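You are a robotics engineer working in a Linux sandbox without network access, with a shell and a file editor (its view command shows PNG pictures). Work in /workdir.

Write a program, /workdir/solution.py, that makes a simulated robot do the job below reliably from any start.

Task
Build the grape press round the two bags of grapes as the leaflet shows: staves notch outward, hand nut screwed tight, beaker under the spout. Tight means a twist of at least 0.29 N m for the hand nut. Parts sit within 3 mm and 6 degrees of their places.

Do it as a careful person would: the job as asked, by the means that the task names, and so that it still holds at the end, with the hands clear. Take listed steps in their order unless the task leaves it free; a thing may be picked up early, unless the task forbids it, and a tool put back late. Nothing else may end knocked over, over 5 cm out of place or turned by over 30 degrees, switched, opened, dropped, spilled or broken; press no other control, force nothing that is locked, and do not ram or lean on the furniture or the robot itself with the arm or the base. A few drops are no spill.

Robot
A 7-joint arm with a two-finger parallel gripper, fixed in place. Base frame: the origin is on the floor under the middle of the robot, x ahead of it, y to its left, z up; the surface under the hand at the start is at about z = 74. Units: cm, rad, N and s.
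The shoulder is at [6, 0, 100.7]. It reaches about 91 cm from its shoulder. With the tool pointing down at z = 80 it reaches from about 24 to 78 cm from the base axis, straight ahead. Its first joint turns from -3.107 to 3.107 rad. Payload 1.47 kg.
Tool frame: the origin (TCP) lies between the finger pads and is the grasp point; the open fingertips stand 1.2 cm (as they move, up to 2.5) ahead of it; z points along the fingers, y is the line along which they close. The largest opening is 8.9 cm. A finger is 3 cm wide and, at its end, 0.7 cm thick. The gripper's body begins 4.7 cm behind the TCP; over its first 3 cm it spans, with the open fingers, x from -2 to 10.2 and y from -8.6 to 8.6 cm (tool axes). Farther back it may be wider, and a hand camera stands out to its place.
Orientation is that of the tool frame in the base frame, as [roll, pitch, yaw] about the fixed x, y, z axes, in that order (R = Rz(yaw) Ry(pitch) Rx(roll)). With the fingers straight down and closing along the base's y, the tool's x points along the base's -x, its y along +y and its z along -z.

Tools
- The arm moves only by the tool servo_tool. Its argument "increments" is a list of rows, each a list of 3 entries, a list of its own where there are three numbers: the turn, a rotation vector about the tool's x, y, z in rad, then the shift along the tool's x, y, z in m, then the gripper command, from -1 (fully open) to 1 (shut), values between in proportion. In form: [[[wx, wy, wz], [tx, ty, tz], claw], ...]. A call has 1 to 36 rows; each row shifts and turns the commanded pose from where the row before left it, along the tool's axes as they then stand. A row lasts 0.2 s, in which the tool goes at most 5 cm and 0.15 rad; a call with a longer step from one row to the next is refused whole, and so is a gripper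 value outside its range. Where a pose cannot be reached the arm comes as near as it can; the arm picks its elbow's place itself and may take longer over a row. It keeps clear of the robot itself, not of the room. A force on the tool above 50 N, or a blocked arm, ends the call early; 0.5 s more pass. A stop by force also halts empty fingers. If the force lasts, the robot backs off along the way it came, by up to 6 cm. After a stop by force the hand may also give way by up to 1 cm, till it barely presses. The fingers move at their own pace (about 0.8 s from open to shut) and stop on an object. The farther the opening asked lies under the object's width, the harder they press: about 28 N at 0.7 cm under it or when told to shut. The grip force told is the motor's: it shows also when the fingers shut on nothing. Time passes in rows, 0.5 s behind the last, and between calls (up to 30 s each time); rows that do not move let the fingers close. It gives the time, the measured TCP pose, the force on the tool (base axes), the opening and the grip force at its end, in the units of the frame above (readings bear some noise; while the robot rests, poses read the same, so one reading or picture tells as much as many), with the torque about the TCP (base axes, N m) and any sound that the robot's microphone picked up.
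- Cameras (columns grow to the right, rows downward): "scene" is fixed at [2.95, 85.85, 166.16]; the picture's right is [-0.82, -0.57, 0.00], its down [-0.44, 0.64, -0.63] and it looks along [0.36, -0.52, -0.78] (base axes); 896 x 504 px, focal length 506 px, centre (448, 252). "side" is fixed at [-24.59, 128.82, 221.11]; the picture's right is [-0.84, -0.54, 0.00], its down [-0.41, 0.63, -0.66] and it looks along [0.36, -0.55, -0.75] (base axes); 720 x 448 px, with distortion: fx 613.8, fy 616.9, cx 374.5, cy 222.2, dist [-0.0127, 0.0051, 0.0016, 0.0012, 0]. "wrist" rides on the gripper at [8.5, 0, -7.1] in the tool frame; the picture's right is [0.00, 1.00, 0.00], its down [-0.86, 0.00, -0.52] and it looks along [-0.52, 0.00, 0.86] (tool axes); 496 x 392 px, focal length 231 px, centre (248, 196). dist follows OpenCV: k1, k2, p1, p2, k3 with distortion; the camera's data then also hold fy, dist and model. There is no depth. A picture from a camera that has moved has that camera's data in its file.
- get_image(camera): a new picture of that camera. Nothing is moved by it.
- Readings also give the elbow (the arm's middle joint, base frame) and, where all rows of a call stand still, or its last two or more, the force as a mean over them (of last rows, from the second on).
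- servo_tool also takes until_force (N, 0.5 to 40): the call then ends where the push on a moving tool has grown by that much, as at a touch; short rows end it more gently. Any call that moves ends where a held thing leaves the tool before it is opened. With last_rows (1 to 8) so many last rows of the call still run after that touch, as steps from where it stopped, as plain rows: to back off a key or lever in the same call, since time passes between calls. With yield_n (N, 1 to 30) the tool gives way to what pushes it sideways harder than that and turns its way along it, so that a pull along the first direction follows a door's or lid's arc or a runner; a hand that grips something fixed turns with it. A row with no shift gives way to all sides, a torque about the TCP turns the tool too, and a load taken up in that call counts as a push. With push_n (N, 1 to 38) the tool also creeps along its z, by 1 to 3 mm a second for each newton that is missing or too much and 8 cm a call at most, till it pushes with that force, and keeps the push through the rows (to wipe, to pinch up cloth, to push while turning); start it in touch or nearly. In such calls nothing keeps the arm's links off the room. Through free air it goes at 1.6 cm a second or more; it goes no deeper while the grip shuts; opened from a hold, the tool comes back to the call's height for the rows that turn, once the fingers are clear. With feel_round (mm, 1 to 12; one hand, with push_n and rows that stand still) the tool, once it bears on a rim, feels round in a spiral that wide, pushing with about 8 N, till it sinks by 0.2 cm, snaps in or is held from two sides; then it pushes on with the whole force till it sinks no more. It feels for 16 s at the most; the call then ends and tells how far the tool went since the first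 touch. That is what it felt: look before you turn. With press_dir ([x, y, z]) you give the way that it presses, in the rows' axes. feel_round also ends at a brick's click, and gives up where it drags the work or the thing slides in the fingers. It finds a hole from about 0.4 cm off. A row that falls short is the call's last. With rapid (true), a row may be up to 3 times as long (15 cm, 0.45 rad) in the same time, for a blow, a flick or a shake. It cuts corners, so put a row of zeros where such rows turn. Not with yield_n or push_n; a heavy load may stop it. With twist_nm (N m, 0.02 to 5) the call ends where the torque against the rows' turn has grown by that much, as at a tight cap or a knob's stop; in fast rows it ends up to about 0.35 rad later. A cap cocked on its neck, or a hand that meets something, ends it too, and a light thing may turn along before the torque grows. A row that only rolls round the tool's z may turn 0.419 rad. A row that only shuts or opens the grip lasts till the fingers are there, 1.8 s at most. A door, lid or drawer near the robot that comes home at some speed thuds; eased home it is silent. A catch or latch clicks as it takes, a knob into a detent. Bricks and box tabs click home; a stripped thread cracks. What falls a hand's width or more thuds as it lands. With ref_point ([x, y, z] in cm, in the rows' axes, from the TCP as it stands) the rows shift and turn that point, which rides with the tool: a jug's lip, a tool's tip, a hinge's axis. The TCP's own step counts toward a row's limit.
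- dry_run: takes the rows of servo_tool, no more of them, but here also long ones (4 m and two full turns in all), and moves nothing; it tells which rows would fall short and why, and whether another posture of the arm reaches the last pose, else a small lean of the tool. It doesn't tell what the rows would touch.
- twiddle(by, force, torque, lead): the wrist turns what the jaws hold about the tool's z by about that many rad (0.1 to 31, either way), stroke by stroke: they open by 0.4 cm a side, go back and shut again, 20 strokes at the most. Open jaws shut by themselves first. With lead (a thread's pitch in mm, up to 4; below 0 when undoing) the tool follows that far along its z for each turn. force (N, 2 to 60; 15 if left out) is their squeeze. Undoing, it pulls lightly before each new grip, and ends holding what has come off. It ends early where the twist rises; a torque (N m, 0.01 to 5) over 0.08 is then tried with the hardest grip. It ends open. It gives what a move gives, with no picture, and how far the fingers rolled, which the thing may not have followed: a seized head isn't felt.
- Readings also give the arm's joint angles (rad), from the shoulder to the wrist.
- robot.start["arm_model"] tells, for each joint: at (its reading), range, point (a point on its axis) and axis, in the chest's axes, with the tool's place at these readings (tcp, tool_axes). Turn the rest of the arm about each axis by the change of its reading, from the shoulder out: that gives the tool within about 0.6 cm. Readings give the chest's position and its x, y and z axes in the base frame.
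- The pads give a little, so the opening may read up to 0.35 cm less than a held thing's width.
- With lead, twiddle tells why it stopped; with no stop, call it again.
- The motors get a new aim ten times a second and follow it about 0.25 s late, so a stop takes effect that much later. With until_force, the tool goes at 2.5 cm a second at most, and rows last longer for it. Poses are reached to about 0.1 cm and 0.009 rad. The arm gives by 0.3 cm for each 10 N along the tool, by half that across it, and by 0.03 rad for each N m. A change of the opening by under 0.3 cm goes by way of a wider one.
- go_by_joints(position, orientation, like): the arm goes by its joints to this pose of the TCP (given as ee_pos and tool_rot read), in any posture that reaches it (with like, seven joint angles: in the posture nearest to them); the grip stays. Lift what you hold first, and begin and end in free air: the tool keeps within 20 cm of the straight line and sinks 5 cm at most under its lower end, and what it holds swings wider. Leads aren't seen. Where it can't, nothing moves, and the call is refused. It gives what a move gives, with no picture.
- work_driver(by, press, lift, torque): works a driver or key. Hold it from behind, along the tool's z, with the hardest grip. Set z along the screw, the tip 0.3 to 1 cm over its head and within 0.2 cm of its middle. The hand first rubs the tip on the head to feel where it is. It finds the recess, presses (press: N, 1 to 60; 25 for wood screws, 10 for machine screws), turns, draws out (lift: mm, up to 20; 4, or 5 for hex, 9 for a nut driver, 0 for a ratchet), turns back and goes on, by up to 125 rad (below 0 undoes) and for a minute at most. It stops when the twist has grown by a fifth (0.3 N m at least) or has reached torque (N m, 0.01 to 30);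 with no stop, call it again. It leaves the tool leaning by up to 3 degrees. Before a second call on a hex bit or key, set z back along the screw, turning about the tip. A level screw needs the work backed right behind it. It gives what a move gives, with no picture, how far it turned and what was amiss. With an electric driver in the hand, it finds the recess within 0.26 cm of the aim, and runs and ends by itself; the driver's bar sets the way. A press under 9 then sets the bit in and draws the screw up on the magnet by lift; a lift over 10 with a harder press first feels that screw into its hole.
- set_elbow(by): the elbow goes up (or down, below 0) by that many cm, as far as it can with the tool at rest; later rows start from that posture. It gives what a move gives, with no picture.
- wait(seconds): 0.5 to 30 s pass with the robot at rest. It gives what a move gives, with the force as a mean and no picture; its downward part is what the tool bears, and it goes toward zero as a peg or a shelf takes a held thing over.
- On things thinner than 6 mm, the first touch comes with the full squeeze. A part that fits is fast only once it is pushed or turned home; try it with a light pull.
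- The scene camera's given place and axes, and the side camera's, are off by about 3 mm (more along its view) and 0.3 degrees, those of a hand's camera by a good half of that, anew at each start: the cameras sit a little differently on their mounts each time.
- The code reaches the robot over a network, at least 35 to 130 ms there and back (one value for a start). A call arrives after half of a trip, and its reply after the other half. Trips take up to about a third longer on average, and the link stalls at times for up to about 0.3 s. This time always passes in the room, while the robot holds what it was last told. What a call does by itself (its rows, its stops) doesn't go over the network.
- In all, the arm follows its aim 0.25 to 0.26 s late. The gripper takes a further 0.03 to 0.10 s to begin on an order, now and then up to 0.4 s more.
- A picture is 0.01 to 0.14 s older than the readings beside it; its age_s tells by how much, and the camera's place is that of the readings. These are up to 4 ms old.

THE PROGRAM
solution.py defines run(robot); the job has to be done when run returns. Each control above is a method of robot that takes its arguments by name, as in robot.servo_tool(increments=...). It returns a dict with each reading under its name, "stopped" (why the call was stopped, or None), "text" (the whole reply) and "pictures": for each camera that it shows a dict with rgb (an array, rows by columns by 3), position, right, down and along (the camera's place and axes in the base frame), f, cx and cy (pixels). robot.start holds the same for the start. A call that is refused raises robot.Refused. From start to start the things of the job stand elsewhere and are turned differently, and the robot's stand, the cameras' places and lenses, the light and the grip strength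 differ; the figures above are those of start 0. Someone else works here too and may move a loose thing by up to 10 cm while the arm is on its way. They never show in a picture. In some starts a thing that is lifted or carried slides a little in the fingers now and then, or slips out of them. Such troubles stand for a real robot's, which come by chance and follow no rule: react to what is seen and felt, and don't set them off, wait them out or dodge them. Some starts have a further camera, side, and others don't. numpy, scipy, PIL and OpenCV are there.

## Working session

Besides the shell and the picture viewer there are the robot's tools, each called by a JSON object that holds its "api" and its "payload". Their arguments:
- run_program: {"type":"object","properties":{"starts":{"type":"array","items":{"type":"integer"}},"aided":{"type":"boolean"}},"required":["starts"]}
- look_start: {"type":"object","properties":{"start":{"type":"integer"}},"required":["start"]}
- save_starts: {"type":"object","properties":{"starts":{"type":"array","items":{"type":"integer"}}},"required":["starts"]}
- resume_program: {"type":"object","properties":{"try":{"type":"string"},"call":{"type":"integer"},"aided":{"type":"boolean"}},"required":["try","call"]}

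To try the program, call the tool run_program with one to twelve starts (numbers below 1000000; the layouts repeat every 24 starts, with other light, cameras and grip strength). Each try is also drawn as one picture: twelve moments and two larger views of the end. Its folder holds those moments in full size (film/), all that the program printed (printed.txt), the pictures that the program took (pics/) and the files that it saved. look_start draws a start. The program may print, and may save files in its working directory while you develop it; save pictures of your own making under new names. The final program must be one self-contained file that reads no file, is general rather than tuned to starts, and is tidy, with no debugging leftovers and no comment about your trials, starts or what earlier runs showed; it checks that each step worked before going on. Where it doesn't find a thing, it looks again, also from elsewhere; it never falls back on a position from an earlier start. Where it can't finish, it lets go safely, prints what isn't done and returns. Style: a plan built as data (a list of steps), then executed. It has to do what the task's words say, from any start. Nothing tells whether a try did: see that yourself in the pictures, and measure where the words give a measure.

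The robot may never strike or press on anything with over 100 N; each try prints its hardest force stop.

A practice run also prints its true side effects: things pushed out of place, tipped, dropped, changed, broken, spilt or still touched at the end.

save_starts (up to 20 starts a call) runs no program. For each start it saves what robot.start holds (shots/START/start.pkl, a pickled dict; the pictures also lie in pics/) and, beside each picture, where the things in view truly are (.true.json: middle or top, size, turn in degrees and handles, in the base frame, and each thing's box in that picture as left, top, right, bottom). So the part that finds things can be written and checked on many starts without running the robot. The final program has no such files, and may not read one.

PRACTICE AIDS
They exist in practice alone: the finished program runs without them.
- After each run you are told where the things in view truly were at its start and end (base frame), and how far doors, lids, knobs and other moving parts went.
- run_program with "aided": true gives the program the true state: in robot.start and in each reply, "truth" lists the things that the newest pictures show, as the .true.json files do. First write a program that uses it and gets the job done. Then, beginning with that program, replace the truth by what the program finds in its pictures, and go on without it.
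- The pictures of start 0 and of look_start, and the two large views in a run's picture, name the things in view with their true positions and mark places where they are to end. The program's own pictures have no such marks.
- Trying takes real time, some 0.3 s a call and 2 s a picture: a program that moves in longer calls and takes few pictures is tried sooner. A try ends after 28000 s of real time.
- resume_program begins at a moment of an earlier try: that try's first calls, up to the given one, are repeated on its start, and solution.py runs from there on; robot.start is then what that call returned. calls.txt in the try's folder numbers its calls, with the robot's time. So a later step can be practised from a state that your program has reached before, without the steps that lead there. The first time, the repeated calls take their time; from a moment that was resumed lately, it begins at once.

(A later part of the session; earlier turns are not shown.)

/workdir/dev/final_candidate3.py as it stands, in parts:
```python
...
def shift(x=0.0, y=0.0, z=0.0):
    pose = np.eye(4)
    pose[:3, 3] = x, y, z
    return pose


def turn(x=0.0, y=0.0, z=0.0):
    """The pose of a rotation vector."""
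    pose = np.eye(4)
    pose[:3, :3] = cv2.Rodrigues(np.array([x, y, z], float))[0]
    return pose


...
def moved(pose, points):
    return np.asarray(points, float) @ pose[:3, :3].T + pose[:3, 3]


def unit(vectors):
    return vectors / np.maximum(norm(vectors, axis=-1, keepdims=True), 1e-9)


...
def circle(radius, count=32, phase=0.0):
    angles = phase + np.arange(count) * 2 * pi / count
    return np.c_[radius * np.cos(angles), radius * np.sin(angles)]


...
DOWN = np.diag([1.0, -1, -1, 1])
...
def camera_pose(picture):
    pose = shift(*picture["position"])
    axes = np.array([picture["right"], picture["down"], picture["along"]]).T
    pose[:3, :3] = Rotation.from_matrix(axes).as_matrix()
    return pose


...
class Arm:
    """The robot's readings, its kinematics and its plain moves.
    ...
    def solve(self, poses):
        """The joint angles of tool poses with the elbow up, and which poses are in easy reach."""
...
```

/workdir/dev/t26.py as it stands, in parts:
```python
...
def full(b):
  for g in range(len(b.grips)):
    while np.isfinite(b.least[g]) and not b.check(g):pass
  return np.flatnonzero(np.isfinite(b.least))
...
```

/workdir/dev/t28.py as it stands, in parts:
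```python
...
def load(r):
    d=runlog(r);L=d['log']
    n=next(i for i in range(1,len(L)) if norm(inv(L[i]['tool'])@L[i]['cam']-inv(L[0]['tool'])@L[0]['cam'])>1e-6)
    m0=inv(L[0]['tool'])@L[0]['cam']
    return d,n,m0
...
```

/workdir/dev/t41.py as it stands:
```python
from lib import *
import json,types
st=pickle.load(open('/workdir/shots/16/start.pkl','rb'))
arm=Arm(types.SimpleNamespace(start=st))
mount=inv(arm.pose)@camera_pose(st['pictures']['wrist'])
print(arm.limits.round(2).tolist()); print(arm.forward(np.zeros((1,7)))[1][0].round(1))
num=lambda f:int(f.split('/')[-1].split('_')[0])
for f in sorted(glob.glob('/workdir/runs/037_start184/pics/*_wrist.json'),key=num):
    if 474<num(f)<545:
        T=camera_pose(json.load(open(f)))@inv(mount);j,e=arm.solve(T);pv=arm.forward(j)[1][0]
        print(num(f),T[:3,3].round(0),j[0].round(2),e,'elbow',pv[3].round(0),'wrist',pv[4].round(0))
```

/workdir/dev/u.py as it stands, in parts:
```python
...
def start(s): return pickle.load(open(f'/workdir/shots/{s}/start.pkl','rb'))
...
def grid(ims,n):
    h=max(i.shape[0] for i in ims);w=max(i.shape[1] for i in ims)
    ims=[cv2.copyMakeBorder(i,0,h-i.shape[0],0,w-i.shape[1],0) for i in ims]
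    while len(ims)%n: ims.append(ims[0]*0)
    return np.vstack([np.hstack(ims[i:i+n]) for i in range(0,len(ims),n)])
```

```bash
cd /workdir; cat runs/037_start184/printed.txt; ls runs/037_start184; ls shots/ | head -60; cat dev/lib.py; ls shots/0 shots/0/pics; python - <<'E'
import json
d=json.load(open('/workdir/shots/0/pics/000_scene.true.json')) if __import__('os').path.exists('/workdir/shots/0/pics/000_scene.true.json') else None
print(str(d)[:1500])
E
```

```text
half plate 2: the half plate has moved
half plate 2: the half plate is not where it was
half plate 2: the force on the tool passed its limit at 50 N (the readings are from after the stop) (forearm on the robot's body)
half plate 2: the arm was blocked (forearm on the robot's body)
half plate 2: the arm was blocked (hand on something outside)
half plate 2: stopped in row 3: the arm was blocked (arm near the robot's body)
half plate 2: the force on the tool passed its limit at 50 N (the readings are from after the stop) (forearm on the robot's body)
half plate 2: the arm was blocked (forearm on the robot's body)
half plate 2: the arm was blocked (forearm on the robot's body)
half plate 2: the arm was blocked (forearm on the robot's body)
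half plate 2: the arm was blocked (forearm on the robot's body)
half plate 2: the arm was blocked (forearm on the robot's body)
half plate 2: the arm was blocked (forearm on the robot's body)
The press is built and the hand nut is tight.
calls.txt
film
film.png
pics
printed.txt
solution.py
0
1
10
11
12
13
14
15
16
17
18
19
2
20
21
22
23
3
4
5
6
7
8
9
from u import *
import time,sys
for _f in sorted(glob.glob('/workdir/dev/src/*.py')): exec(compile(open(_f).read(),_f,'exec'))
def draw(v,bodies,c=None,half=80,sc=4,col=(0,255,0),others=()):
    if half:
        c=v.project(moved(bodies[0][1],bodies[0][0].middle) if c is None else c); x0,y0=np.round(c-half).astype(int); size=(int(2*half*sc),)*2
    else: x0=y0=0; size=tuple(np.int32(v.size*sc))
    M=np.float32([[sc,0,-x0*sc],[0,sc,-y0*sc]]); im=cv2.warpAffine(v.rgb[:,:,::-1],M,size,flags=cv2.INTER_CUBIC)
    for s,T in bodies:
        for p in v.project(moved(T,s.points[v.visible(s,T,others)])): cv2.circle(im,tuple(np.int32((p-[x0,y0])*sc*16)),16 if sc>2 else 8,col,-1,cv2.LINE_AA,4)
    return im
def survey(s):
    d=pickle.load(open(glob.glob(f'/workdir/runs/00[89]_start{s}/survey.pkl')[0],'rb'))
    d['V']=[View(p,T@d['mount'],Body(hand_shape(round(o,1)),T)) for p,T,o in d['log']]
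    d['S']=View(d['scene'],camera_pose(d['scene']))
    return d
KINDS={k.name:k for k in (BEAKER,BAG,STAVE,HOOP,PLATE,BLOCK,DISC,WASHER,NUT)}
KINDS['plate']=PLATE
NAME={'juice beaker':'beaker','bag of grapes':'bag','half round plate':'half plate','press block':'block','basket stave':'stave','basket hoop':'hoop'}
def truepose(t):
    k=KINDS[NAME[t['name']]];return k,shift(*t['centre'])@turn(z=np.radians(t['yaw']))@shift(*-k.shape.middle)
def label(im,s): cv2.putText(im,str(s),(2,14),0,.45,(255,255,0)); return im
def rundir(r): return sorted(glob.glob(f'/workdir/runs/*_start{r}' if isinstance(r,int) else f'/workdir/runs/{r}*'))[-1]
def runlog(r):
    d=pickle.load(open(rundir(r)+'/log.pkl','rb'))
    d['fixb']=[Body(PRESS,d['press'])]+[Body(s,p) for s,p in zip(FIXTURES,d['fix'])]
    return d
def vw(d,i):
    e=d['log'][i];return View(dict(rgb=cv2.imdecode(e['png'],1),f=e['f'],cx=e['c'][0],cy=e['c'][1]),e['tool']@d['mount'],Body(hand_shape(round(e['opening'],1)),e['tool']))
def show(r,idx,half=0,sc=1,n=3,out='a',plain=False):
    d=runlog(r);ims=[]
    for i in idx:
        e=d['log'][i];B=[(KINDS[k].shape,p) for k,p in e['fits'][-1:]];c=moved(B[0][1],B[0][0].middle) if B else moved(e['tool'],[0,0,3])
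        ims.append(label(draw(vw(d,i),[] if plain else B,c=c,half=half,sc=sc),i))
    cv2.imwrite(f'/workdir/v/{out}.png',grid(ims,n))
from scipy.spatial import cKDTree
def mfit(make,par,sets,free=None,reaches=(3,2,2,1.5,1.5,1,1)):
    """sets: list of [pose,views,others,leeway]; shared params"""
    par=dict(par);free=free or list(par);m=len(free)
    for reach in reaches:
        s=make(**par);dP=[];f=lambda s:np.c_[s.points,np.abs(unit(s.spans))*2]
        for k in free:
            s2=make(**{**par,k:par[k]+0.003});d=s2.points[cKDTree(f(s2)).query(f(s))[1]]-s.points;t=unit(s.spans);d-=t*(d*t).sum(1)[:,None];d[norm(d,axis=1)>.03]=0;dP.append(d/.003)
        HH=np.eye(m)*30;gg=np.zeros(m);keep=[];E=[0,0]
        for S in sets:
            T,views,others,lee=S;H=np.diag(np.r_[1/np.square(lee),np.zeros(m)]);g=np.zeros(6+m)
            for v in views:
                c=v.visible(s,T,others)
                if not len(c):continue
                pts,found,nr,q,sh=match_edges(v,s,T,c,reach);Wp=moved(T,pts);e,sl=v.misfit(Wp,found,nr)
                J=np.c_[slopes_in(T,Wp,sl),np.array([((d[c]@T[:3,:3].T)*sl).sum(1) for d in dP]).T]
                w=q*sh/(1+(e/(.5*reach))**2);H+=J.T@(J*w[:,None]);g+=J.T@(w*e);E[0]+=(w*e*e).sum();E[1]+=w.sum()
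            K=H[6:,:6]@inv(H[:6,:6]);HH+=H[6:,6:]-K@H[:6,6:];gg+=g[6:]-K@g[:6];keep.append((H,g))
        d=-np.linalg.solve(HH,gg)
        for S,(H,g) in zip(sets,keep): S[0]=S[0]@screw(-np.linalg.solve(H[:6,:6],g[:6]+H[:6,6:]@d))
        for k,x in zip(free,d):par[k]+=x
    s=make(**par);print({k:round(float(v),3) for k,v in par.items()},'rms %.2f'%np.sqrt(E[0]/E[1]),'sup %.2f'%np.mean([support(s,S[0],S[1],S[2]) for S in sets]))
    return par
def scene_at(d,i):
    sc=Scene(d['press'])
    for s,p in zip(FIXTURES,d['fix']): sc.fixtures[s]=Body(s,p)
    sc.parts=[Part(KINDS[k],p) for k,p in d['log'][i]['parts']]
    return sc
def seats(w):
    sc=w.scene;keep=list(sc.parts);sc.find_staves([]);sc.parts=keep
    for s in w.plan: s.seat=Seat(s.kind,sc.press@s.place,np.array(s.way)@sc.press[:3,:3].T,s.slack);sc.seats.append(s.seat)
def inspections(r):
    d=runlog(r);L=d['log']
    for i in range(12,len(L)):
        if L[i]['fits'] and L[i-1]['fits'] and not L[i]['load'] and L[i]['fits'][-1][1] is L[i-1]['fits'][-1][1]:
            k,P=L[i]['fits'][-1];sc=scene_at(d,i);tp=min([p for p in sc.parts if p.kind is KINDS[k]],key=lambda p:norm(p.middle-moved(P,p.shape.middle)))
            yield d,i,sc,tp,P
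def clean_run(r):
    """views of a run made with the clean build: gives (press pose, function i->View, names)"""
    import json
    fs=sorted(glob.glob(rundir(r)+'/pics/*_wrist.png'))[1:]
    def raw(i,D=np.eye(4)):
        p=json.load(open(fs[i][:-3]+'json'));p['rgb']=cv2.imread(fs[i])[:,:,::-1].copy();return View(p,camera_pose(p)@D)
    V=[raw(i) for i in range(5)];c0=V[0].pose;place=red_patch(V[0])[0]
    poses=scatter(lattice(place,3,.75),[np.eye(4)],np.arange(48)*pi/24)
    poses=[fit(PRESS,p,V,leeway=STANDING) for p in search(PRESS,poses,V,8,stray=(.3,.3,0,0,0,.05))]
    P=max((p@turn(z=k*pi/4) for p in poses for k in range(8)),key=lambda p:support(PRESS,p,V))
    P=calibrate(PRESS,P,V);D=inv(c0)@V[0].pose
    return P,(lambda i:raw(i,D)),[f.split('/')[-1][:3] for f in fs]
shots/0:
pics
start.pkl

shots/0/pics:
000_scene.json
000_scene.png
000_scene.true.json
000_side.json
000_side.png
000_side.true.json
000_wrist.json
000_wrist.png
000_wrist.true.json
{'time_s': 0.0, 'things': [{'name': 'juice beaker', 'centre': [40.4, 12.5, 77.4], 'size': [5.2, 5.1, 4.6], 'yaw': -86.0, 'tilt': 0, 'foot_top_z': [75.1, 79.7], 'box': [482, 207, 505, 236]}, {'name': 'bag of grapes', 'centre': [59.0, 12.5, 78.0], 'size': [9.0, 3.8, 5.8], 'yaw': -157.0, 'tilt': 0, 'foot_top_z': [75.1, 80.9], 'box': [410, 176, 445, 204]}, {'name': 'half round plate', 'centre': [24.6, -11.5, 75.3], 'size': [9.6, 4.2, 2.6], 'yaw': 124.0, 'tilt': 0, 'foot_top_z': [74.0, 76.6], 'box': [582, 183, 603, 212]}, {'name': 'press block', 'centre': [55.1, -12.4, 76.2], 'size': [7.8, 2.0, 2.2], 'yaw': -10.0, 'tilt': 0, 'foot_top_z': [75.1, 77.3], 'box': [481, 137, 507, 158]}, {'name': 'bag of grapes', 'centre': [62.3, -3.2, 76.9], 'size': [9.0, 3.8, 5.8], 'yaw': -124.0, 'tilt': 0, 'foot_top_z': [74.0, 79.8], 'box':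 [441, 141, 472, 169]}, {'name': 'half round plate', 'centre': [40.4, -6.7, 76.4], 'size': [9.6, 4.2, 2.6], 'yaw': -56.0, 'tilt': 0, 'foot_top_z': [75.1, 77.7], 'box': [523, 167, 541, 195]}, {'name': 'press block', 'centre': [31.9, 23.4, 75.1], 'size': [7.8, 2.0, 2.2], 'yaw': -165.0, 'tilt': 0, 'foot_top_z': [74.0, 76.2], 'box': [481, 263, 518, 284]}, {'name': 'basket stave', 'centre': [32.3, 70.5, 79.7], 'size': [3.4, 0.9, 9.2], 'yaw': -94.0, 'tilt': 0, 'foot_top_z': [75.1, 84.3], 'box': [343, 421, 367, 455]}, {'name': 'basket stave', 'centre': [31.9, 64.3, 79.7], 'size': [3.4, 0.9, 9.2], 'yaw': -94.0, 'tilt': 0, 'foot_top_z': [75.1, 84.3], 'box': [370, 393, 391, 
```

View /workdir/start0/pics/000_side.png

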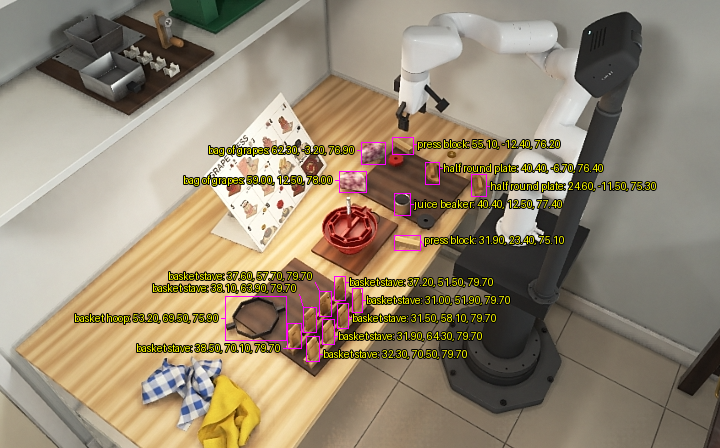

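```bash
cd /workdir/dev; cat > t42.py <<'E'
from lib import *
import json
ims=[]
for s in (0,16,5,11):
    st=pickle.load(open(f'/workdir/shots/{s}/start.pkl','rb'))
    print(s,list(st['pictures']),st['pictures']['scene']['position'])
    for c in ('scene','side'):
        if c not in st['pictures']: continue
        p=st['pictures'][c]; T=camera_pose(p); im=p['rgb'][:,:,::-1].copy()
        def pr(P):
            q=moved(inv(T),np.array(P,float)); return (q[...,:2]/q[...,2:]*p['f']+[p['cx'],p['cy']])
        for z in range(60,170,5):
            u=pr([MX,MY,z]) if False else pr([float(sys.argv[1]),float(sys.argv[2]),z])
            cv2.circle(im,tuple(np.int32(u)),2,(0,255,0),-1)
        ims.append(cv2.resize(im,(896,504)) if im.shape[1]==896 else cv2.copyMakeBorder(im,0,56,0,176,0))
cv2.imwrite('/workdir/v/a.png',grid(ims[:4],2))
st=pickle.load(open(f'/workdir/shots/0/start.pkl','rb'))
rays=[]
for c,u in (('scene',(693,347)),('side',(540,293))):
    p=st['pictures'][c];T=camera_pose(p);d=T[:3,:3]@[(u[0]-p['cx'])/p['f'],(u[1]-p['cy'])/p['f'],1];rays.append((T[:3,3],d))
t=np.linalg.lstsq(np.c_[rays[0][1],-rays[1][1]],rays[1][0]-rays[0][0],rcond=None)[0]
print(rays[0][0]+t[0]*rays[0][1],rays[1][0]+t[1]*rays[1][1])
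E
export OMP_NUM_THREADS=1 OPENBLAS_NUM_THREADS=1; python t42.py -10 12
```

```text
0 ['scene', 'wrist', 'side'] [  2.95  85.85 166.16]
16 ['scene', 'wrist', 'side'] [ 16.8  93.6 161.2]
5 ['scene', 'wrist', 'side'] [ 24.6  144.48 161.4 ]
11 ['scene', 'wrist', 'side'] [-34.81  74.63 150.45]
[-9.634 18.467 76.35 ] [-9.62  19.056 75.906]
```

View /workdir/v/a.png

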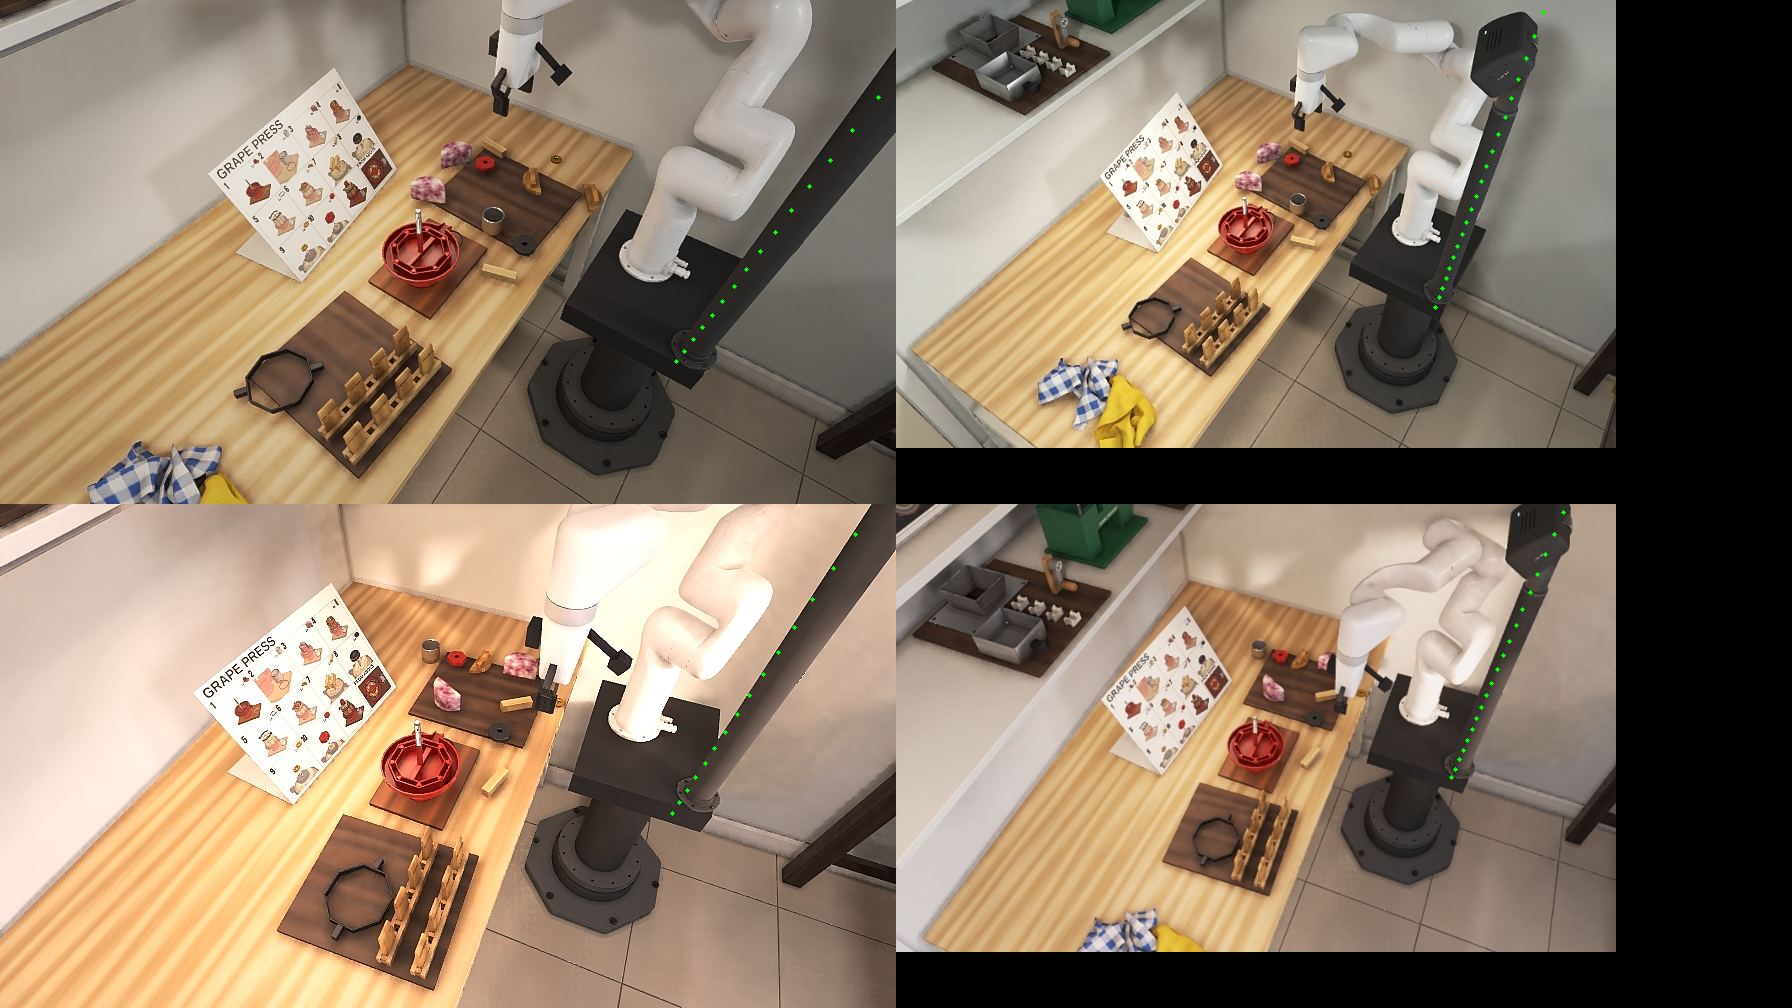

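```bash
cd /workdir/dev; cat > t42.py <<'E'
from lib import *
P=[pickle.load(open(f'/workdir/shots/{s}/start.pkl','rb'))['pictures']['scene'] for s in range(24)]
print([p['position'].round(0).tolist() for p in P])
def pr(p,X):
    q=moved(inv(camera_pose(p)),np.array(X,float)); return (q[...,:2]/q[...,2:]*p['f']+[p['cx'],p['cy']])
best=[]
G=[cv2.GaussianBlur(np.log(p['rgb'].mean(2)+5).astype(np.float32),(0,0),1) for p in P]
for x in np.arange(-18,-6,.5):
  for y in np.arange(8,22,.5):
   for r in (2,2.5,3):
    sc=0
    for p,g in zip(P,G):
        c=np.c_[np.full(8,x),np.full(8,y),np.linspace(85,135,8)]
        n=unit(np.cross(c[0]-p['position'],[0,0,1]))
        for s in (1,-1):
            a,b=(np.round(pr(p,c+s*n*(r+d))).astype(int) for d in (.4,-.4))
            ok=((a>=0)&(a<[896,504])&(b>=0)&(b<[896,504])).all(1)
            sc+=(g[a[ok,1],a[ok,0]]-g[b[ok,1],b[ok,0]]).sum()
    best.append((round(float(sc),1),x,y,r))
print(sorted(best)[-5:])
E
export OMP_NUM_THREADS=1 OPENBLAS_NUM_THREADS=1; python t42.py; python t41.py; grep -n "" ../runs/037_start184/calls.txt | sed -n 470,560p | awk '{printf "%s %s %s | ", $1,$2,$4}'
```

```text
[[3.0, 86.0, 166.0], [54.0, 76.0, 142.0], [-25.0, 62.0, 174.0], [-1.0, 83.0, 155.0], [126.0, 56.0, 179.0], [25.0, 144.0, 161.0], [23.0, 62.0, 139.0], [61.0, 54.0, 146.0], [-21.0, 150.0, 193.0], [44.0, 96.0, 229.0], [76.0, 40.0, 170.0], [-35.0, 75.0, 150.0], [-4.0, 82.0, 157.0], [13.0, 115.0, 182.0], [35.0, 108.0, 139.0], [38.0, 54.0, 156.0], [17.0, 94.0, 161.0], [12.0, 66.0, 171.0], [-3.0, 105.0, 170.0], [25.0, 98.0, 148.0], [101.0, 43.0, 153.0], [52.0, 128.0, 156.0], [61.0, 118.0, 195.0], [74.0, 56.0, 202.0]]
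[(79.2, np.float64(-10.0), np.float64(16.0), 2.5), (80.9, np.float64(-10.0), np.float64(16.5), 2.5), (83.5, np.float64(-9.5), np.float64(17.5), 2.5), (86.8, np.float64(-9.5), np.float64(17.0), 2.5), (87.8, np.float64(-10.0), np.float64(17.0), 2.5)]
[[-3.05, 3.05], [-2.02, 2.06], [-3.05, 3.05], [-0.05, 3.16], [-3.05, 3.05], [-1.66, 3.11], [-3.05, 3.05]]
[[  6.    0.  100.7]
 [  6.    0.  100.7]
 [  6.   -0.  130. ]
 [ 11.3   0.  130. ]
 [  3.5   0.  164.2]
 [  3.5   0.  164.2]
 [ -4.1  -0.  173.9]]
475 [30. -9. 87.] [-0.1  -0.75  0.    3.02 -0.52  0.82 -0.02] [ True] elbow [-10.   2. 126.] wrist [ 21.  -1. 109.]
477 [ 29. -14.  87.] [-0.54 -0.57  0.    2.84 -0.    0.87  1.54] [ True] elbow [ -4.   6. 128.] wrist [ 23. -10. 112.]
481 [ 31. -12.  82.] [-0.45 -0.41  0.    2.91 -0.01  0.64 -1.71] [ True] elbow [ -0.   3. 130.] wrist [ 24.  -9. 107.]
484 [ 31. -13.  87.] [-0.47 -0.56  0.    2.83 -0.    0.87 -1.54] [ True] elbow [ -4.   5. 128.] wrist [ 24.  -9. 112.]
486 [ 29. -14.  87.] [-0.55 -0.57  0.    2.84  0.    0.87  1.52] [ True] elbow [ -4.   6. 128.] wrist [ 23. -10. 112.]
488 [30. -3. 94.] [ 0.23 -0.86  0.    2.83 -0.42  1.22 -1.07] [ True] elbow [-12.  -4. 124.] wrist [ 21.   4. 118.]
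491 [ 28. -13. 100.] [-0.56 -1.06  0.    2.8   0.01  1.16 -2.8 ] [ True] elbow [-14.  12. 119.] wrist [ 16.  -6. 122.]
510 [40. -8. 95.] [-0.11 -0.11  0.    2.2  -0.17  1.4  -1.11] [ True] elbow [  8.  -0. 130.] wrist [ 41.  -4. 120.]
512 [ 30. -10.  97.] [-0.4  -0.78  0.    2.67 -0.    1.26 -2.23] [ True] elbow [-10.   6. 125.] wrist [ 23.  -7. 122.]
530 [ 16. -12.  94.] [-1.64 -1.17  0.    2.96  0.46  1.64  0.73] [ True] elbow [  8.  25. 117.] wrist [  5. -10. 117.]
532 [ 27. -17.  97.] [-0.67 -0.72  0.    2.63  0.    1.23  1.81] [ True] elbow [ -6.  10. 126.] wrist [ 21. -12. 122.]
534 [ 37. -16.  97.] [-0.32 -0.16  0.    2.2  -0.24  1.42  1.46] [ True] elbow [  7.  -0. 130.] wrist [ 39. -11. 122.]
536 [ 36. -13.  97.] [-0.21 -0.43  0.    2.45 -0.3   1.22  0.81] [ True] elbow [ -1.   2. 130.] wrist [ 32.  -6. 121.]
538 [ 35. -12.  87.] [-0.23 -0.45  0.    2.85 -0.6   0.69 -0.03] [ True] elbow [ -2.   2. 129.] wrist [ 26.  -5. 110.]
540 [ 34. -18.  87.] [-0.56 -0.33  0.    2.66  0.    0.81  1.93] [ True] elbow [  2.   2. 130.] wrist [ 28. -14. 112.]
542 [ 35. -12.  87.] [-0.23 -0.45  0.    2.85 -0.59  0.68 -0.04] [ True] elbow [ -2.   2. 129.] wrist [ 26.  -5. 110.]
544 [ 34. -18.  87.] [-0.56 -0.33  0.    2.66  0.    0.81  1.94] [ True] elbow [  2.   2. 130.] wrist [ 28. -14. 112.]
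470:470 771.4 servo_tool | 471:471 773.1 servo_tool | 472:472 774.5 servo_tool | 473:473 776.0 servo_tool | 474:474 776.8 servo_tool | 475:475 777.5 servo_tool | 476:476 778.3 servo_tool | 477:477 779.0 servo_tool | 478:478 779.8 servo_tool | 479:479 779.9 get_image | 480:480 781.6 go_by_joints | 481:481 781.7 get_image | 482:482 783.4 go_by_joints | 483:483 783.5 get_image | 484:484 785.1 go_by_joints | 485:485 785.1 get_image | 486:486 788.4 go_by_joints | 487:487 788.4 get_image | 488:488 791.5 go_by_joints | 489:489 791.6 get_image | 490:490 795.0 go_by_joints | 491:491 795.0 get_image | 492:492 798.1 go_by_joints | 493:493 798.2 get_image | 494:494 800.2 servo_tool | 495:495 805.5 go_by_joints | 496:496 806.4 go_by_joints | 497:497 806.4 get_image | 498:498 809.0 servo_tool | 499:499 810.6 servo_tool | 500:500 812.8 servo_tool | 501:501 813.8 go_by_joints | 502:502 814.5 go_by_joints | 503:503 814.6 get_image | 504:504 817.4 go_by_joints | 505:505 821.0 go_by_joints | 506:506 821.9 go_by_joints | 507:507 822.0 get_image | 508:508 823.8 servo_tool | 509:509 824.8 servo_tool | 510:510 824.8 get_image | 511:511 826.1 servo_tool | 512:512 832.7 servo_tool | 513:513 833.8 servo_tool | 514:514 835.0 servo_tool | 515:515 837.2 servo_tool | 516:516 837.9 servo_tool | 517:517 839.7 servo_tool | 518:518 841.5 go_by_joints | 519:519 841.6 get_image | 520:520 844.5 go_by_joints | 521:521 844.5 get_image | 522:522 847.9 go_by_joints | 523:523 847.9 get_image | 524:524 850.3 go_by_joints | 525:525 850.3 get_image | 526:526 852.7 servo_tool | 527:527 854.0 go_by_joints | 528:528 854.9 go_by_joints | 529:529 854.9 get_image | 530:530 857.5 servo_tool | 531:531 859.1 servo_tool | 532:532 861.3 servo_tool | 533:533 862.3 go_by_joints | 534:534 863.1 go_by_joints | 535:535 863.2 get_image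 | 536:536 864.7 go_by_joints | 537:537 867.7 go_by_joints | 538:538 867.8 get_image | 539:539 869.8 go_by_joints | 540:540 869.8 get_image | 541:541 871.4 servo_tool | 542:542 872.7 servo_tool | 543:543 872.8 get_image | 544:544 873.9 servo_tool | 545:545 877.4 servo_tool | 546:546 878.5 servo_tool | 547:547 879.8 servo_tool | 548:548 881.9 servo_tool | 549:549 883.1 servo_tool | 550:550 885.0 go_by_joints | 551:551 885.0 get_image | 552:552 888.3 go_by_joints | 553:553 888.3 get_image | 554:554 890.9 go_by_joints | 555:555 891.0 get_image | 556:556 893.1 go_by_joints | 557:557 893.1 get_image | 558:558 895.2 servo_tool | 559:559 897.3 go_by_joints | 560:560 898.2 go_by_joints | 
```

```bash
cd /workdir/dev; cat > t43.py <<'E'
from lib import *
import json,types
st=pickle.load(open('/workdir/shots/16/start.pkl','rb'))
arm=Arm(types.SimpleNamespace(start=st))
for r in (14,16,18,20,22,24,26,28,30):
    T=[shift(6+r,0,z)@turn(z=0)@DOWN for z in (75,78,80,84,88,92,100,108)]
    j,e=arm.solve(T);print(r,[(round(float(a),2),bool(b)) for a,b in zip(j[:,1],e)])
for s in range(24):
    th=[t for f in glob.glob(f'/workdir/shots/{s}/pics/*.true.json') for t in json.load(open(f))['things']]
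    L=sorted({(round(float(np.hypot(t['centre'][0]-6,t['centre'][1])),0),round(float(np.arctan2(t['centre'][1],t['centre'][0]-6)),2),t['name'][:6]) for t in th if 'centre' in t})
    st=pickle.load(open(f'/workdir/shots/{s}/start.pkl','rb'))
    print(s,L[:2],np.round(st['joint angles'],2),st['elbow'],st['ee_pos'])
E
export OMP_NUM_THREADS=1 OPENBLAS_NUM_THREADS=1; python t43.py; cat mock.py; cat fz.sh; cat debug.py
```

```text
14 [(-0.93, False), (-1.34, False), (-1.44, False), (-1.48, False), (-1.46, False), (-1.42, True), (-1.3, True), (-1.17, True)]
16 [(-0.64, False), (-0.97, False), (-1.11, False), (-1.25, False), (-1.29, True), (-1.28, True), (-1.21, True), (-1.1, True)]
18 [(-0.47, False), (-0.75, False), (-0.89, False), (-1.06, False), (-1.13, True), (-1.16, True), (-1.12, True), (-1.03, True)]
20 [(-0.36, False), (-0.59, False), (-0.72, False), (-0.9, True), (-0.99, True), (-1.04, True), (-1.03, True), (-0.96, True)]
22 [(-0.27, True), (-0.47, True), (-0.59, True), (-0.76, True), (-0.87, True), (-0.92, True), (-0.94, True), (-0.89, True)]
24 [(-0.19, True), (-0.37, True), (-0.48, True), (-0.64, True), (-0.75, True), (-0.82, True), (-0.86, True), (-0.82, True)]
26 [(-0.13, True), (-0.29, True), (-0.38, True), (-0.54, True), (-0.65, True), (-0.72, True), (-0.77, True), (-0.75, True)]
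28 [(-0.07, True), (-0.21, True), (-0.3, True), (-0.45, True), (-0.56, True), (-0.63, True), (-0.69, True), (-0.68, True)]
30 [(-0.02, True), (-0.15, True), (-0.23, True), (-0.36, True), (-0.47, True), (-0.54, True), (-0.61, True), (-0.61, True)]
0 [(22.0, -0.55, 'half r'), (35.0, -0.19, 'half r')] [ 1.44 -0.77 -0.89  2.09 -0.57  1.6  -2.44] [7.63, -18.21, 124.01] [42.36, 5.29, 106.82]
1 [(23.0, -0.57, 'press '), (35.0, -0.91, 'juice ')] [ 1.1  -0.62 -0.5   2.26 -0.28  1.45 -2.42] [2.3, -13.48, 127.11] [35.54, 13.35, 105.7]
2 [(39.0, 0.91, 'press '), (46.0, 0.6, 'press ')] [ 1.6  -0.62 -1.05  2.1  -0.54  1.42 -2.4 ] [10.92, -14.81, 125.96] [45.03, 10.97, 102.64]
3 [(33.0, 0.28, 'press '), (41.0, -0.55, 'juice ')] [ 0.61 -0.1  -0.01  1.89 -0.    1.36 -2.54] [7.67, 1.33, 130.55] [43.09, 25.47, 105.94]
4 [(38.0, -0.9, 'press '), (48.0, -1.29, 'juice ')] [ 1.61 -0.47 -0.98  1.98 -0.39  1.45 -2.41] [10.67, -10.45, 128.21] [44.31, 15.7, 106.4]
5 [(36.0, 0.27, 'juice '), (48.0, -0.11, 'half r')] [ 0.69 -0.05  0.    1.96  0.    1.23 -2.45] [8.75, 2.42, 129.99] [41.69, 29.35, 101.47]
6 [(32.0, -0.79, 'half r'), (34.0, -1.43, 'juice ')] [ 1.5  -0.74 -1.07  2.14 -0.64  1.45 -2.48] [9.43, -18.17, 124.23] [45.68, 4.01, 101.34]
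7 [(45.0, -0.83, 'bag of'), (51.0, -1.47, 'half r')] [-0.71 -0.23  0.11  2.    0.03  1.37  2.54] [5.15, 1.77, 130.46] [40.36, -22.68, 106.44]
8 [(34.0, 0.42, 'press '), (39.0, -0.64, 'juice ')] [ 0.86 -0.02  0.01  1.89  0.    1.27 -2.27] [9.09, 3.32, 130.33] [36.4, 36.3, 102.66]
9 [(23.0, -0.49, 'press '), (28.0, -0.83, 'half r')] [ 1.49 -0.66 -1.16  1.99 -0.6   1.48 -2.65] [9.29, -16.8, 125.0] [48.88, -0.49, 103.55]
10 [(37.0, -0.8, 'juice '), (48.0, -1.25, 'half r')] [ 1.2  -0.59 -0.55  2.13 -0.3   1.53 -2.4 ] [3.91, -12.45, 127.35] [36.55, 14.02, 108.97]
11 [(35.0, 0.72, 'bag of'), (35.0, 1.04, 'press ')] [ 0.97  0.04  0.02  1.74 -0.    1.36 -2.15] [9.46, 4.97, 130.07] [32.86, 41.08, 105.54]
12 [(26.0, -0.67, 'juice '), (39.0, -0.48, 'press ')] [ 0.9  -0.25 -0.31  2.12 -0.08  1.27 -2.52] [5.96, -2.83, 130.51] [40.66, 21.47, 102.78]
13 [(27.0, 0.19, 'half r'), (34.0, -0.39, 'bag of')] [ 1.25 -0.16  0.    1.8   0.    1.5  -1.89] [5.98, 0.62, 130.4] [19.47, 40.58, 111.27]
14 [(30.0, -0.29, 'bag of'), (38.0, 0.32, 'press ')] [ 0.97 -0.12  0.02  1.88  0.    1.39 -2.15] [6.79, 1.28, 130.35] [30.33, 36.96, 107.09]
15 [(32.0, -0.83, 'juice '), (39.0, -0.39, 'press ')] [-1.24 -0.09 -0.01  1.74 -0.    1.49  1.89] [6.59, -2.45, 130.31] [19.99, -42.8, 110.7]
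16 [(28.0, -0.5, 'half r'), (29.0, 0.24, 'press ')] [ 1.01 -0.44  0.02  2.23  0.01  1.35 -2.12] [1.99, -6.79, 129.52] [24.03, 29.89, 104.94]
17 [(44.0, -0.57, 'juice '), (44.0, -0.13, 'press ')] [-1.6  -0.76  0.94  1.88  0.6   1.74  2.44] [10.87, 17.82, 123.84] [44.44, -4.78, 111.4]
18 [(36.0, -0.4, 'press '), (42.0, -0.32, 'press ')] [-0.77 -0.27  0.39  2.13  0.11  1.26  2.72] [5.4, 3.51, 130.36] [44.34, -13.23, 102.38]
19 [(33.0, -0.46, 'juice '), (37.0, 0.31, 'press ')] [ 0.93 -0.32 -0.65  2.14 -0.2   1.27 -2.78] [5.27, -6.23, 129.96] [45.66, 7.59, 102.3]
20 [(42.0, -1.41, 'press '), (47.0, -1.11, 'half r')] [ 1.35 -0.93 -0.68  2.16 -0.54  1.76 -2.36] [4.59, -21.13, 121.4] [35.65, 4.12, 109.76]
21 [(50.0, -0.6, 'juice '), (52.0, -0.07, 'press ')] [ 0.81  0.06  0.02  1.58 -0.    1.51 -2.31] [10.74, 5.03, 129.51] [39.19, 36.29, 110.58]
22 [(31.0, -0.6, 'press '), (37.0, -0.9, 'bag of')] [-0.78 -0.13  0.28  1.98  0.04  1.28  2.63] [7.97, 0.03, 130.45] [45.27, -20.27, 103.47]
23 [(48.0, -0.87, 'press '), (50.0, -1.49, 'press ')] [ 1.19 -0.68 -0.66  2.23 -0.4   1.49 -2.46] [3.31, -15.61, 126.08] [38.15, 8.86, 105.74]
# kinematic mock of the robot; vision replaced by truth after the survey
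from lib import *
import traceback
F=pickle.load(open('fix.pkl','rb'))
class Mock:
    class Refused(Exception): pass
    def __init__(s,n,drops={}):
        s.start=start(n%24);s.d=survey(n);s.arm=Arm(s);s.pose=s.arm.pose;s.j=s.arm.joints;s.o=8.9;s.held=None;s.n=0;s.drops=dict(drops)
        s.sc=Scene(s.d['press'])
        for k,sh in (('rack',RACK),('tray',TRAY),('leaf',LEAFLET)): s.sc.fixtures[sh]=Body(sh,F[n][k])
        s.sc.parts=[Part(KINDS[k],p) for k,p in pickle.load(open(f'/tmp/parts{n}.pkl','rb'))]
    def rep(s,st=None):
        s.n+=1
        return {'ee_pos':s.pose[:3,3],'tool_rot':Rotation.from_matrix(s.pose[:3,:3]).as_euler('xyz'),'joint angles':s.j,'opening':s.o,'ft_force':[0,0,0],'stopped':st}
    def set(s,p):
        s.pose=p
        if s.held: s.held.pose=p@s.rel
    def go_by_joints(s,position,orientation,like):
        p=shift(*position);p[:3,:3]=Rotation.from_euler('xyz',orientation).as_matrix();s.set(p);s.j=np.array(like)
        if s.held and s.held.kind.name in s.drops:
            s.held.pose=s.drops.pop(s.held.kind.name)(s);s.held=None;s.o=0;return s.rep('the held thing left the tool')
        return s.rep()
    def release(s):
        p=s.held;s.held=None
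        if p.kind is STAVE and p.lowest>TABLE+7: p.pose=shift(z=TABLE+FLOOR-p.lowest)@p.pose
        if p.lowest<TABLE+4:
            flat=p.pose[:3,:3]@p.kind.nearest_down(p.pose);m=p.middle;ax=np.cross(flat,[0,0,-1])
            p.pose=shift(*m)@turn(*unit(ax)*np.arccos(min(1,-flat[2])))@shift(*-m)@p.pose
            p.pose=shift(z=s.sc.ground(m[None])[0]-p.lowest)@p.pose
    def servo_tool(s,increments,until_force=None,push_n=None,press_dir=None):
        st=None
        if push_n:
            h=Body(hand_shape(0.0),s.pose);s.dr=getattr(s,'dr',None) or min(s.sc.parts,key=lambda p:gap(h,[p]))
        else: s.dr=None
        for w,t,c in increments:
            o=(1-c)/2*s.arm.widest;new=s.pose@shift(*np.array(t)*100)@turn(*w)
            if push_n:
                p=s.dr;p.pose=shift(*(new-s.pose)[:2,3])@p.pose;p.pose=shift(z=s.sc.ground(moved(p.pose,p.shape.core[:40])).max()-p.lowest)@p.pose
            if o<.01 and s.o<.01 and not s.held: s.set(new);continue
            if s.held and until_force and norm(t)<.0016 and new[2,3]<s.pose[2,3]-.05 and len(increments)>4:
                b=Body(s.held.shape,new@s.rel);gs=[s.sc.press@x.place for x in PLAN if x.kind is s.held.kind]
                gs=[g for g in gs if norm((moved(g,b.shape.middle)-b.middle)[:2])<.5]
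                z=gs[0][2,3]+(1.05 if s.held.kind is NUT else 0) if gs else s.sc.ground(b.middle[None])[0]
                if b.lowest<z: s.set(shift(z=z-b.lowest)@new);st='touch';break
            s.set(new)
            if s.held and o>s.o+.1: s.release()
            if not s.held:
                if o<.01:
                    for p in s.sc.parts:
                        g=np.array(list(product(np.linspace(-1.5,1.5,13),np.arange(-s.o/2,s.o/2,.04),np.linspace(-3.5,0,15))));
                        for _ in range(2):
                            pts=g+[0,0,fingertip(o)];i=p.shape.distance(moved(inv(p.pose)@s.pose,pts))<0 if norm(p.middle-s.pose[:3,3])<12 else np.zeros(1,bool)
                            if i.any(): o=np.ptp(pts[i,1]);o=5.2 if p.kind is NUT and o>4 else o;s.held=p;s.rel=inv(s.pose)@p.pose
                        if s.held: break
                s.o=o
        s.j=s.arm.solve(s.pose)[0][0]
        return s.rep(st)
    def twiddle(s,by,**k):
        if by>0: s.set(shift(z=-1.05)@s.pose);s.held=None;s.o+=.8;return s.rep('the twist at the wrist rose to the torque asked for')
        s.set(shift(z=1.05)@s.pose);return s.rep()
M=[None];real={k:getattr(Scene,k) for k in ('settle','trust','stirred')};rsl=Worker.spot_lost
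def near(kind,pose):
    c=[p for p in M[0].sc.parts if p.kind is kind and norm(p.middle-moved(pose,kind.shape.middle))<1.5]
    return (kind.nearest_twin(c[0].pose,pose),.7) if c else (pose,.1)
class FV:
    def __init__(s,w): s.eye=(w.arm.pose@w.mount)[:3,3]
def spot(w,views,place=None):
    for p in M[0].sc.parts:
        ks=[k for k,_ in w.lost]
        if p.kind in ks and all(norm(p.middle-q.middle)>.5 for q in w.scene.parts): w.scene.parts.append(Part(p.kind,p.pose));del w.lost[ks.index(p.kind)]
def held(w,part):
    if M[0].held: part.pose=part.kind.nearest_twin(M[0].rel,part.pose)
    return .7
Scene.settle=lambda s,kind,pose,*a:near(kind,pose);Scene.trust=lambda s,kind,pose,*a:near(kind,pose)[1];Scene.stirred=lambda *a:False
import lib;lib.evidence=lambda *a:0;lib.likeness=lambda s,p,v,b:np.zeros(len(p)) if isinstance(v[0],FV) else likeness(s,p,v,b)
Worker.spot_lost=spot;Worker.see_held=held
Worker.snap=lambda w:M[0].d['V'].pop(0) if M[0].d['V'] else FV(w)
def quick(n,drops={},upto=None):
    m=M[0]=Mock(n,drops);m.d['V']=[];w=Worker(m,[copy(x) for x in PLAN]);w.scene=Scene(m.sc.press);w.scene.fixtures=m.sc.fixtures
    used=[];seats(w)
    for st in w.plan:
        if st.title==upto or upto is None: break
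        p=[p for p in m.sc.parts if p.kind is st.kind and p not in used][0];p.pose=m.sc.press@st.place;used.append(p)
    w.scene.parts=[Part(p.kind,p.pose) for p in m.sc.parts]
    for st,p in zip(w.plan,used): st.part=w.scene.parts[m.sc.parts.index(p)]
    return m,w
if __name__=='__main__':
  for n in map(int,sys.argv[1:]):
    t=time.time();M[0]=Mock(n);print('start',n)
    try: run(M[0])
    except Exception: print(traceback.format_exc())
    print(n,'calls',M[0].n,'cpu',round(time.time()-t),flush=True)
# sh fz.sh seed seed ... (two at a time)
export OMP_NUM_THREADS=1 OPENBLAS_NUM_THREADS=1
echo "$@" | tr ' ' '\n' | xargs -P2 -I{} sh -c 'timeout 400 python fuzz.py {} $(({}+1)) 2>&1 || echo {} TIMEOUT' | cut -c1-500


# ======== development harness
import pickle, time, traceback
np.set_printoptions(precision=2, suppress=True, linewidth=200)
LOG=[]; W=[None]; NC=[0]
def fmt(T):
    w=W[0]
    if w and w.scene: T=inv(w.scene.press)@T
    return "[%.2f %.2f %.2f] u%.0f,%.0f%s y%.1f"%(*T[:3,3],*T[:2,2]*1000,'' if T[2,2]>0 else 'v',np.degrees(bearing(T[:,0])))
def wrapm(cls,name,after=None,before=None):
    if not hasattr(cls,name): return
    f=getattr(cls,name)
    def g(self,*a,**k):
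        b=before(self,*a,**k) if before else None
        r=f(self,*a,**k)
        if after: after(self,r,b,*a,**k)
        return r
    setattr(cls,name,g)
def _note(self,r,b,reply): self.reply=reply; self.force=np.array(reply['ft_force'])
wrapm(Arm,'note',_note)
def _snap(self,v,b):
    NC[0]+=1
    LOG.append(dict(lost=[(k.name,p) for k,p in self.lost],png=cv2.imencode('.png',v.rgb)[1],f=v.focal,c=v.centre+.5,cam=v.pose,tool=self.arm.pose,opening=self.arm.opening,fits=[],
        parts=[(p.kind.name,p.pose) for p in self.scene.parts] if self.scene else [],load=[(p.kind.name,p.pose) for p in self.load]))
    print(f"  #{NC[0]} PIC {len(LOG)-1}")
wrapm(Worker,'snap',_snap)
wrapm(Worker,'__init__',lambda self,r,b,*a:W.__setitem__(0,self))
def _call(self,r,b,tool,**k):
    NC[0]+=1; rp=self.reply; k=dict(k); n=len(k.pop('increments',[])); [k.pop(x,0) for x in ('position','like','orientation')]
    ld=W[0].load if W[0] else []
    extra={x:rp[x] for x in rp if not x.startswith('stopped') and x not in ('time_s','ee_pos','tool_rot','ft_force','wrist_torque','opening','finger_force','joint angles','elbow','chest position','chest axes','stopped','text','pictures','truth','mean force',"joints allow a turn about the tool's z of")}
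    print(f"  #{NC[0]} {tool[:5]}{n or ''} {' '.join(f'{a[0]}{b}' for a,b in k.items())} t{rp['time_s']:.0f} {'L' if ld else 'T'}{fmt(self.pose@ld[0].pose if ld else self.pose)} F{self.force} o{self.opening} {'STOP '+r.replace('the force on the tool changed by as much as was asked','touch').split('; the commanded')[0] if r else ''} {extra or ''}")
wrapm(Arm,'call',_call)
def _held(self,r,b,part,*a,**k):
    LOG[-1]['fits'].append((part.kind.name,self.arm.pose@part.pose))
    print(f"    held: change {unscrew(shift(z=-1.5)@part.pose@inv(b)@shift(z=1.5)).round(3).tolist()} {r} {fmt(self.arm.pose@part.pose)}")
wrapm(Worker,'see_held',_held,lambda self,part,*a,**k:part.pose)
def _exam(self,r,b,part,views):
    for e in LOG[-len(views):]: e['fits'].append((part.kind.name,part.pose))
    print(f"    examine {part.kind.name}: {fmt(part.pose)} trust {r:.2f} lead {part.lead:.0f} moved {np.array(apart(b,part.pose))} each {np.array([self.trust(part.kind,part.pose,[v],self.bodies(part)) for v in views])}")
wrapm(Scene,'examine',_exam,lambda self,part,views:part.pose)
wrapm(Scene,'stirred',lambda self,r,b,part,views:r and print('    STIRRED',part.kind.name,fmt(part.pose)))
wrapm(Scene,'find_parts',lambda self,r,b,*a,**k:[print('    found',p.kind.name,fmt(p.pose),round(self.trust(p.kind,p.pose,a[3],self.bodies(p)),2)) for p in r])
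wrapm(Scene,'find_staves',lambda self,r,b,*a,**k:print('    found staves',len(self.parts)))
wrapm(Worker,'seize',None,lambda self,part,start,g,v:print('    grip',part.kind.name,'w',start.widths[g],fmt(start.hold(g)[0]),'tip',moved(part.kind.grips[0][g],[0,0,fingertip(start.widths[g]-.3)]),'cost %.2f'%start.grip_cost[g],'way',start.seat.way.round(1).tolist()))
wrapm(Worker,'drag',None,lambda self,part:print('TEST drag',part.kind.name,fmt(part.pose)))
wrapm(Worker,'put',None,lambda self,part,end,*a,**k:print('    put',part.kind.name,fmt(end.pose)))
def _do(self,step,*a,**k):
    print(f"== {step.title} /{step.attempts} (call {NC[0]}, cpu {time.process_time():.0f})")
    if self.scene and not self.load:
        STATES[NC[0]]=dict(mount=self.mount,press=self.scene.press,fix=[self.scene.fixtures[s].pose for s in FIXTURES],title=step.title,
        parts=[(p.kind.name,p.pose,[s.title for s in self.plan if s.part is p]) for p in self.scene.parts],flags=[(p.doubted,p.tight) for p in self.scene.parts],claw=self.arm.claw,aim=self.arm.aim,
        lost=[(k.name,p) for k,p in self.lost],searched=self.searched,trail=list(self.trail),shunned=list(self.scene.shunned),swing=self.swing)
STATES={}
wrapm(Worker,'attempt',None,_do)
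_T=Trouble.__init__
def _tinit(self,*a): print('  !! Trouble',*a); _T(self,*a)
Trouble.__init__=_tinit
_run=run
RESUME=None
def resume(robot):
    import base64
    call,start,st=pickle.loads(base64.b64decode(RESUME)); NC[0]=call
    for k,v in start.items(): robot.start.setdefault(k,v)
    robot.start.setdefault('pictures',{})
    robot.start['pictures'].setdefault('wrist',dict(position=[0,0,0],right=[1,0,0],down=[0,1,0],along=[0,0,1]))
    KN={s.kind.name:s.kind for s in PLAN}; KN['plate']=PLATE
    def stock(self,*a):
        self.mount=st['mount']; self.scene=Scene(st['press']); self.arm.claw=st['claw']; self.arm.aim=st['aim']
        for s,p in zip(FIXTURES,st['fix']): self.scene.fixtures[s]=Body(s,p)
        self.scene.find_staves([])
        for s in self.plan: s.seat=Seat(s.kind,st['press']@s.place,np.array(s.way)@st['press'][:3,:3].T,s.slack);self.scene.seats.append(s.seat)
        for i,(k,p,titles) in enumerate(st['parts']):
            part=Part(KN[k],p); self.scene.parts.append(part)
            if 'flags' in st: part.doubted,part.tight=st['flags'][i]
            for s in self.plan:
                if s.title in titles: s.part=part
        if 'lost' in st:
            self.lost=[(KN[k],p) for k,p in st['lost']]; self.searched=st['searched']; self.trail=st['trail']; self.scene.shunned=st['shunned']; self.swing=st['swing']
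    wrapm(Worker,'__init__',stock)
def run(robot):
    if RESUME: resume(robot)
    try: _run(robot)
    except Exception: print(traceback.format_exc())
    w=W[0]
    pickle.dump(dict(start={k:v for k,v in robot.start.items() if k in ('arm_model','chest position','chest axes')},log=LOG,mount=w.mount,states=STATES,press=w.scene and w.scene.press,fix=w.scene and [w.scene.fixtures[s].pose for s in FIXTURES if s in w.scene.fixtures]),open('log.pkl','wb'))
    print(f'cpu {time.process_time():.0f}'+' '*3000)
```

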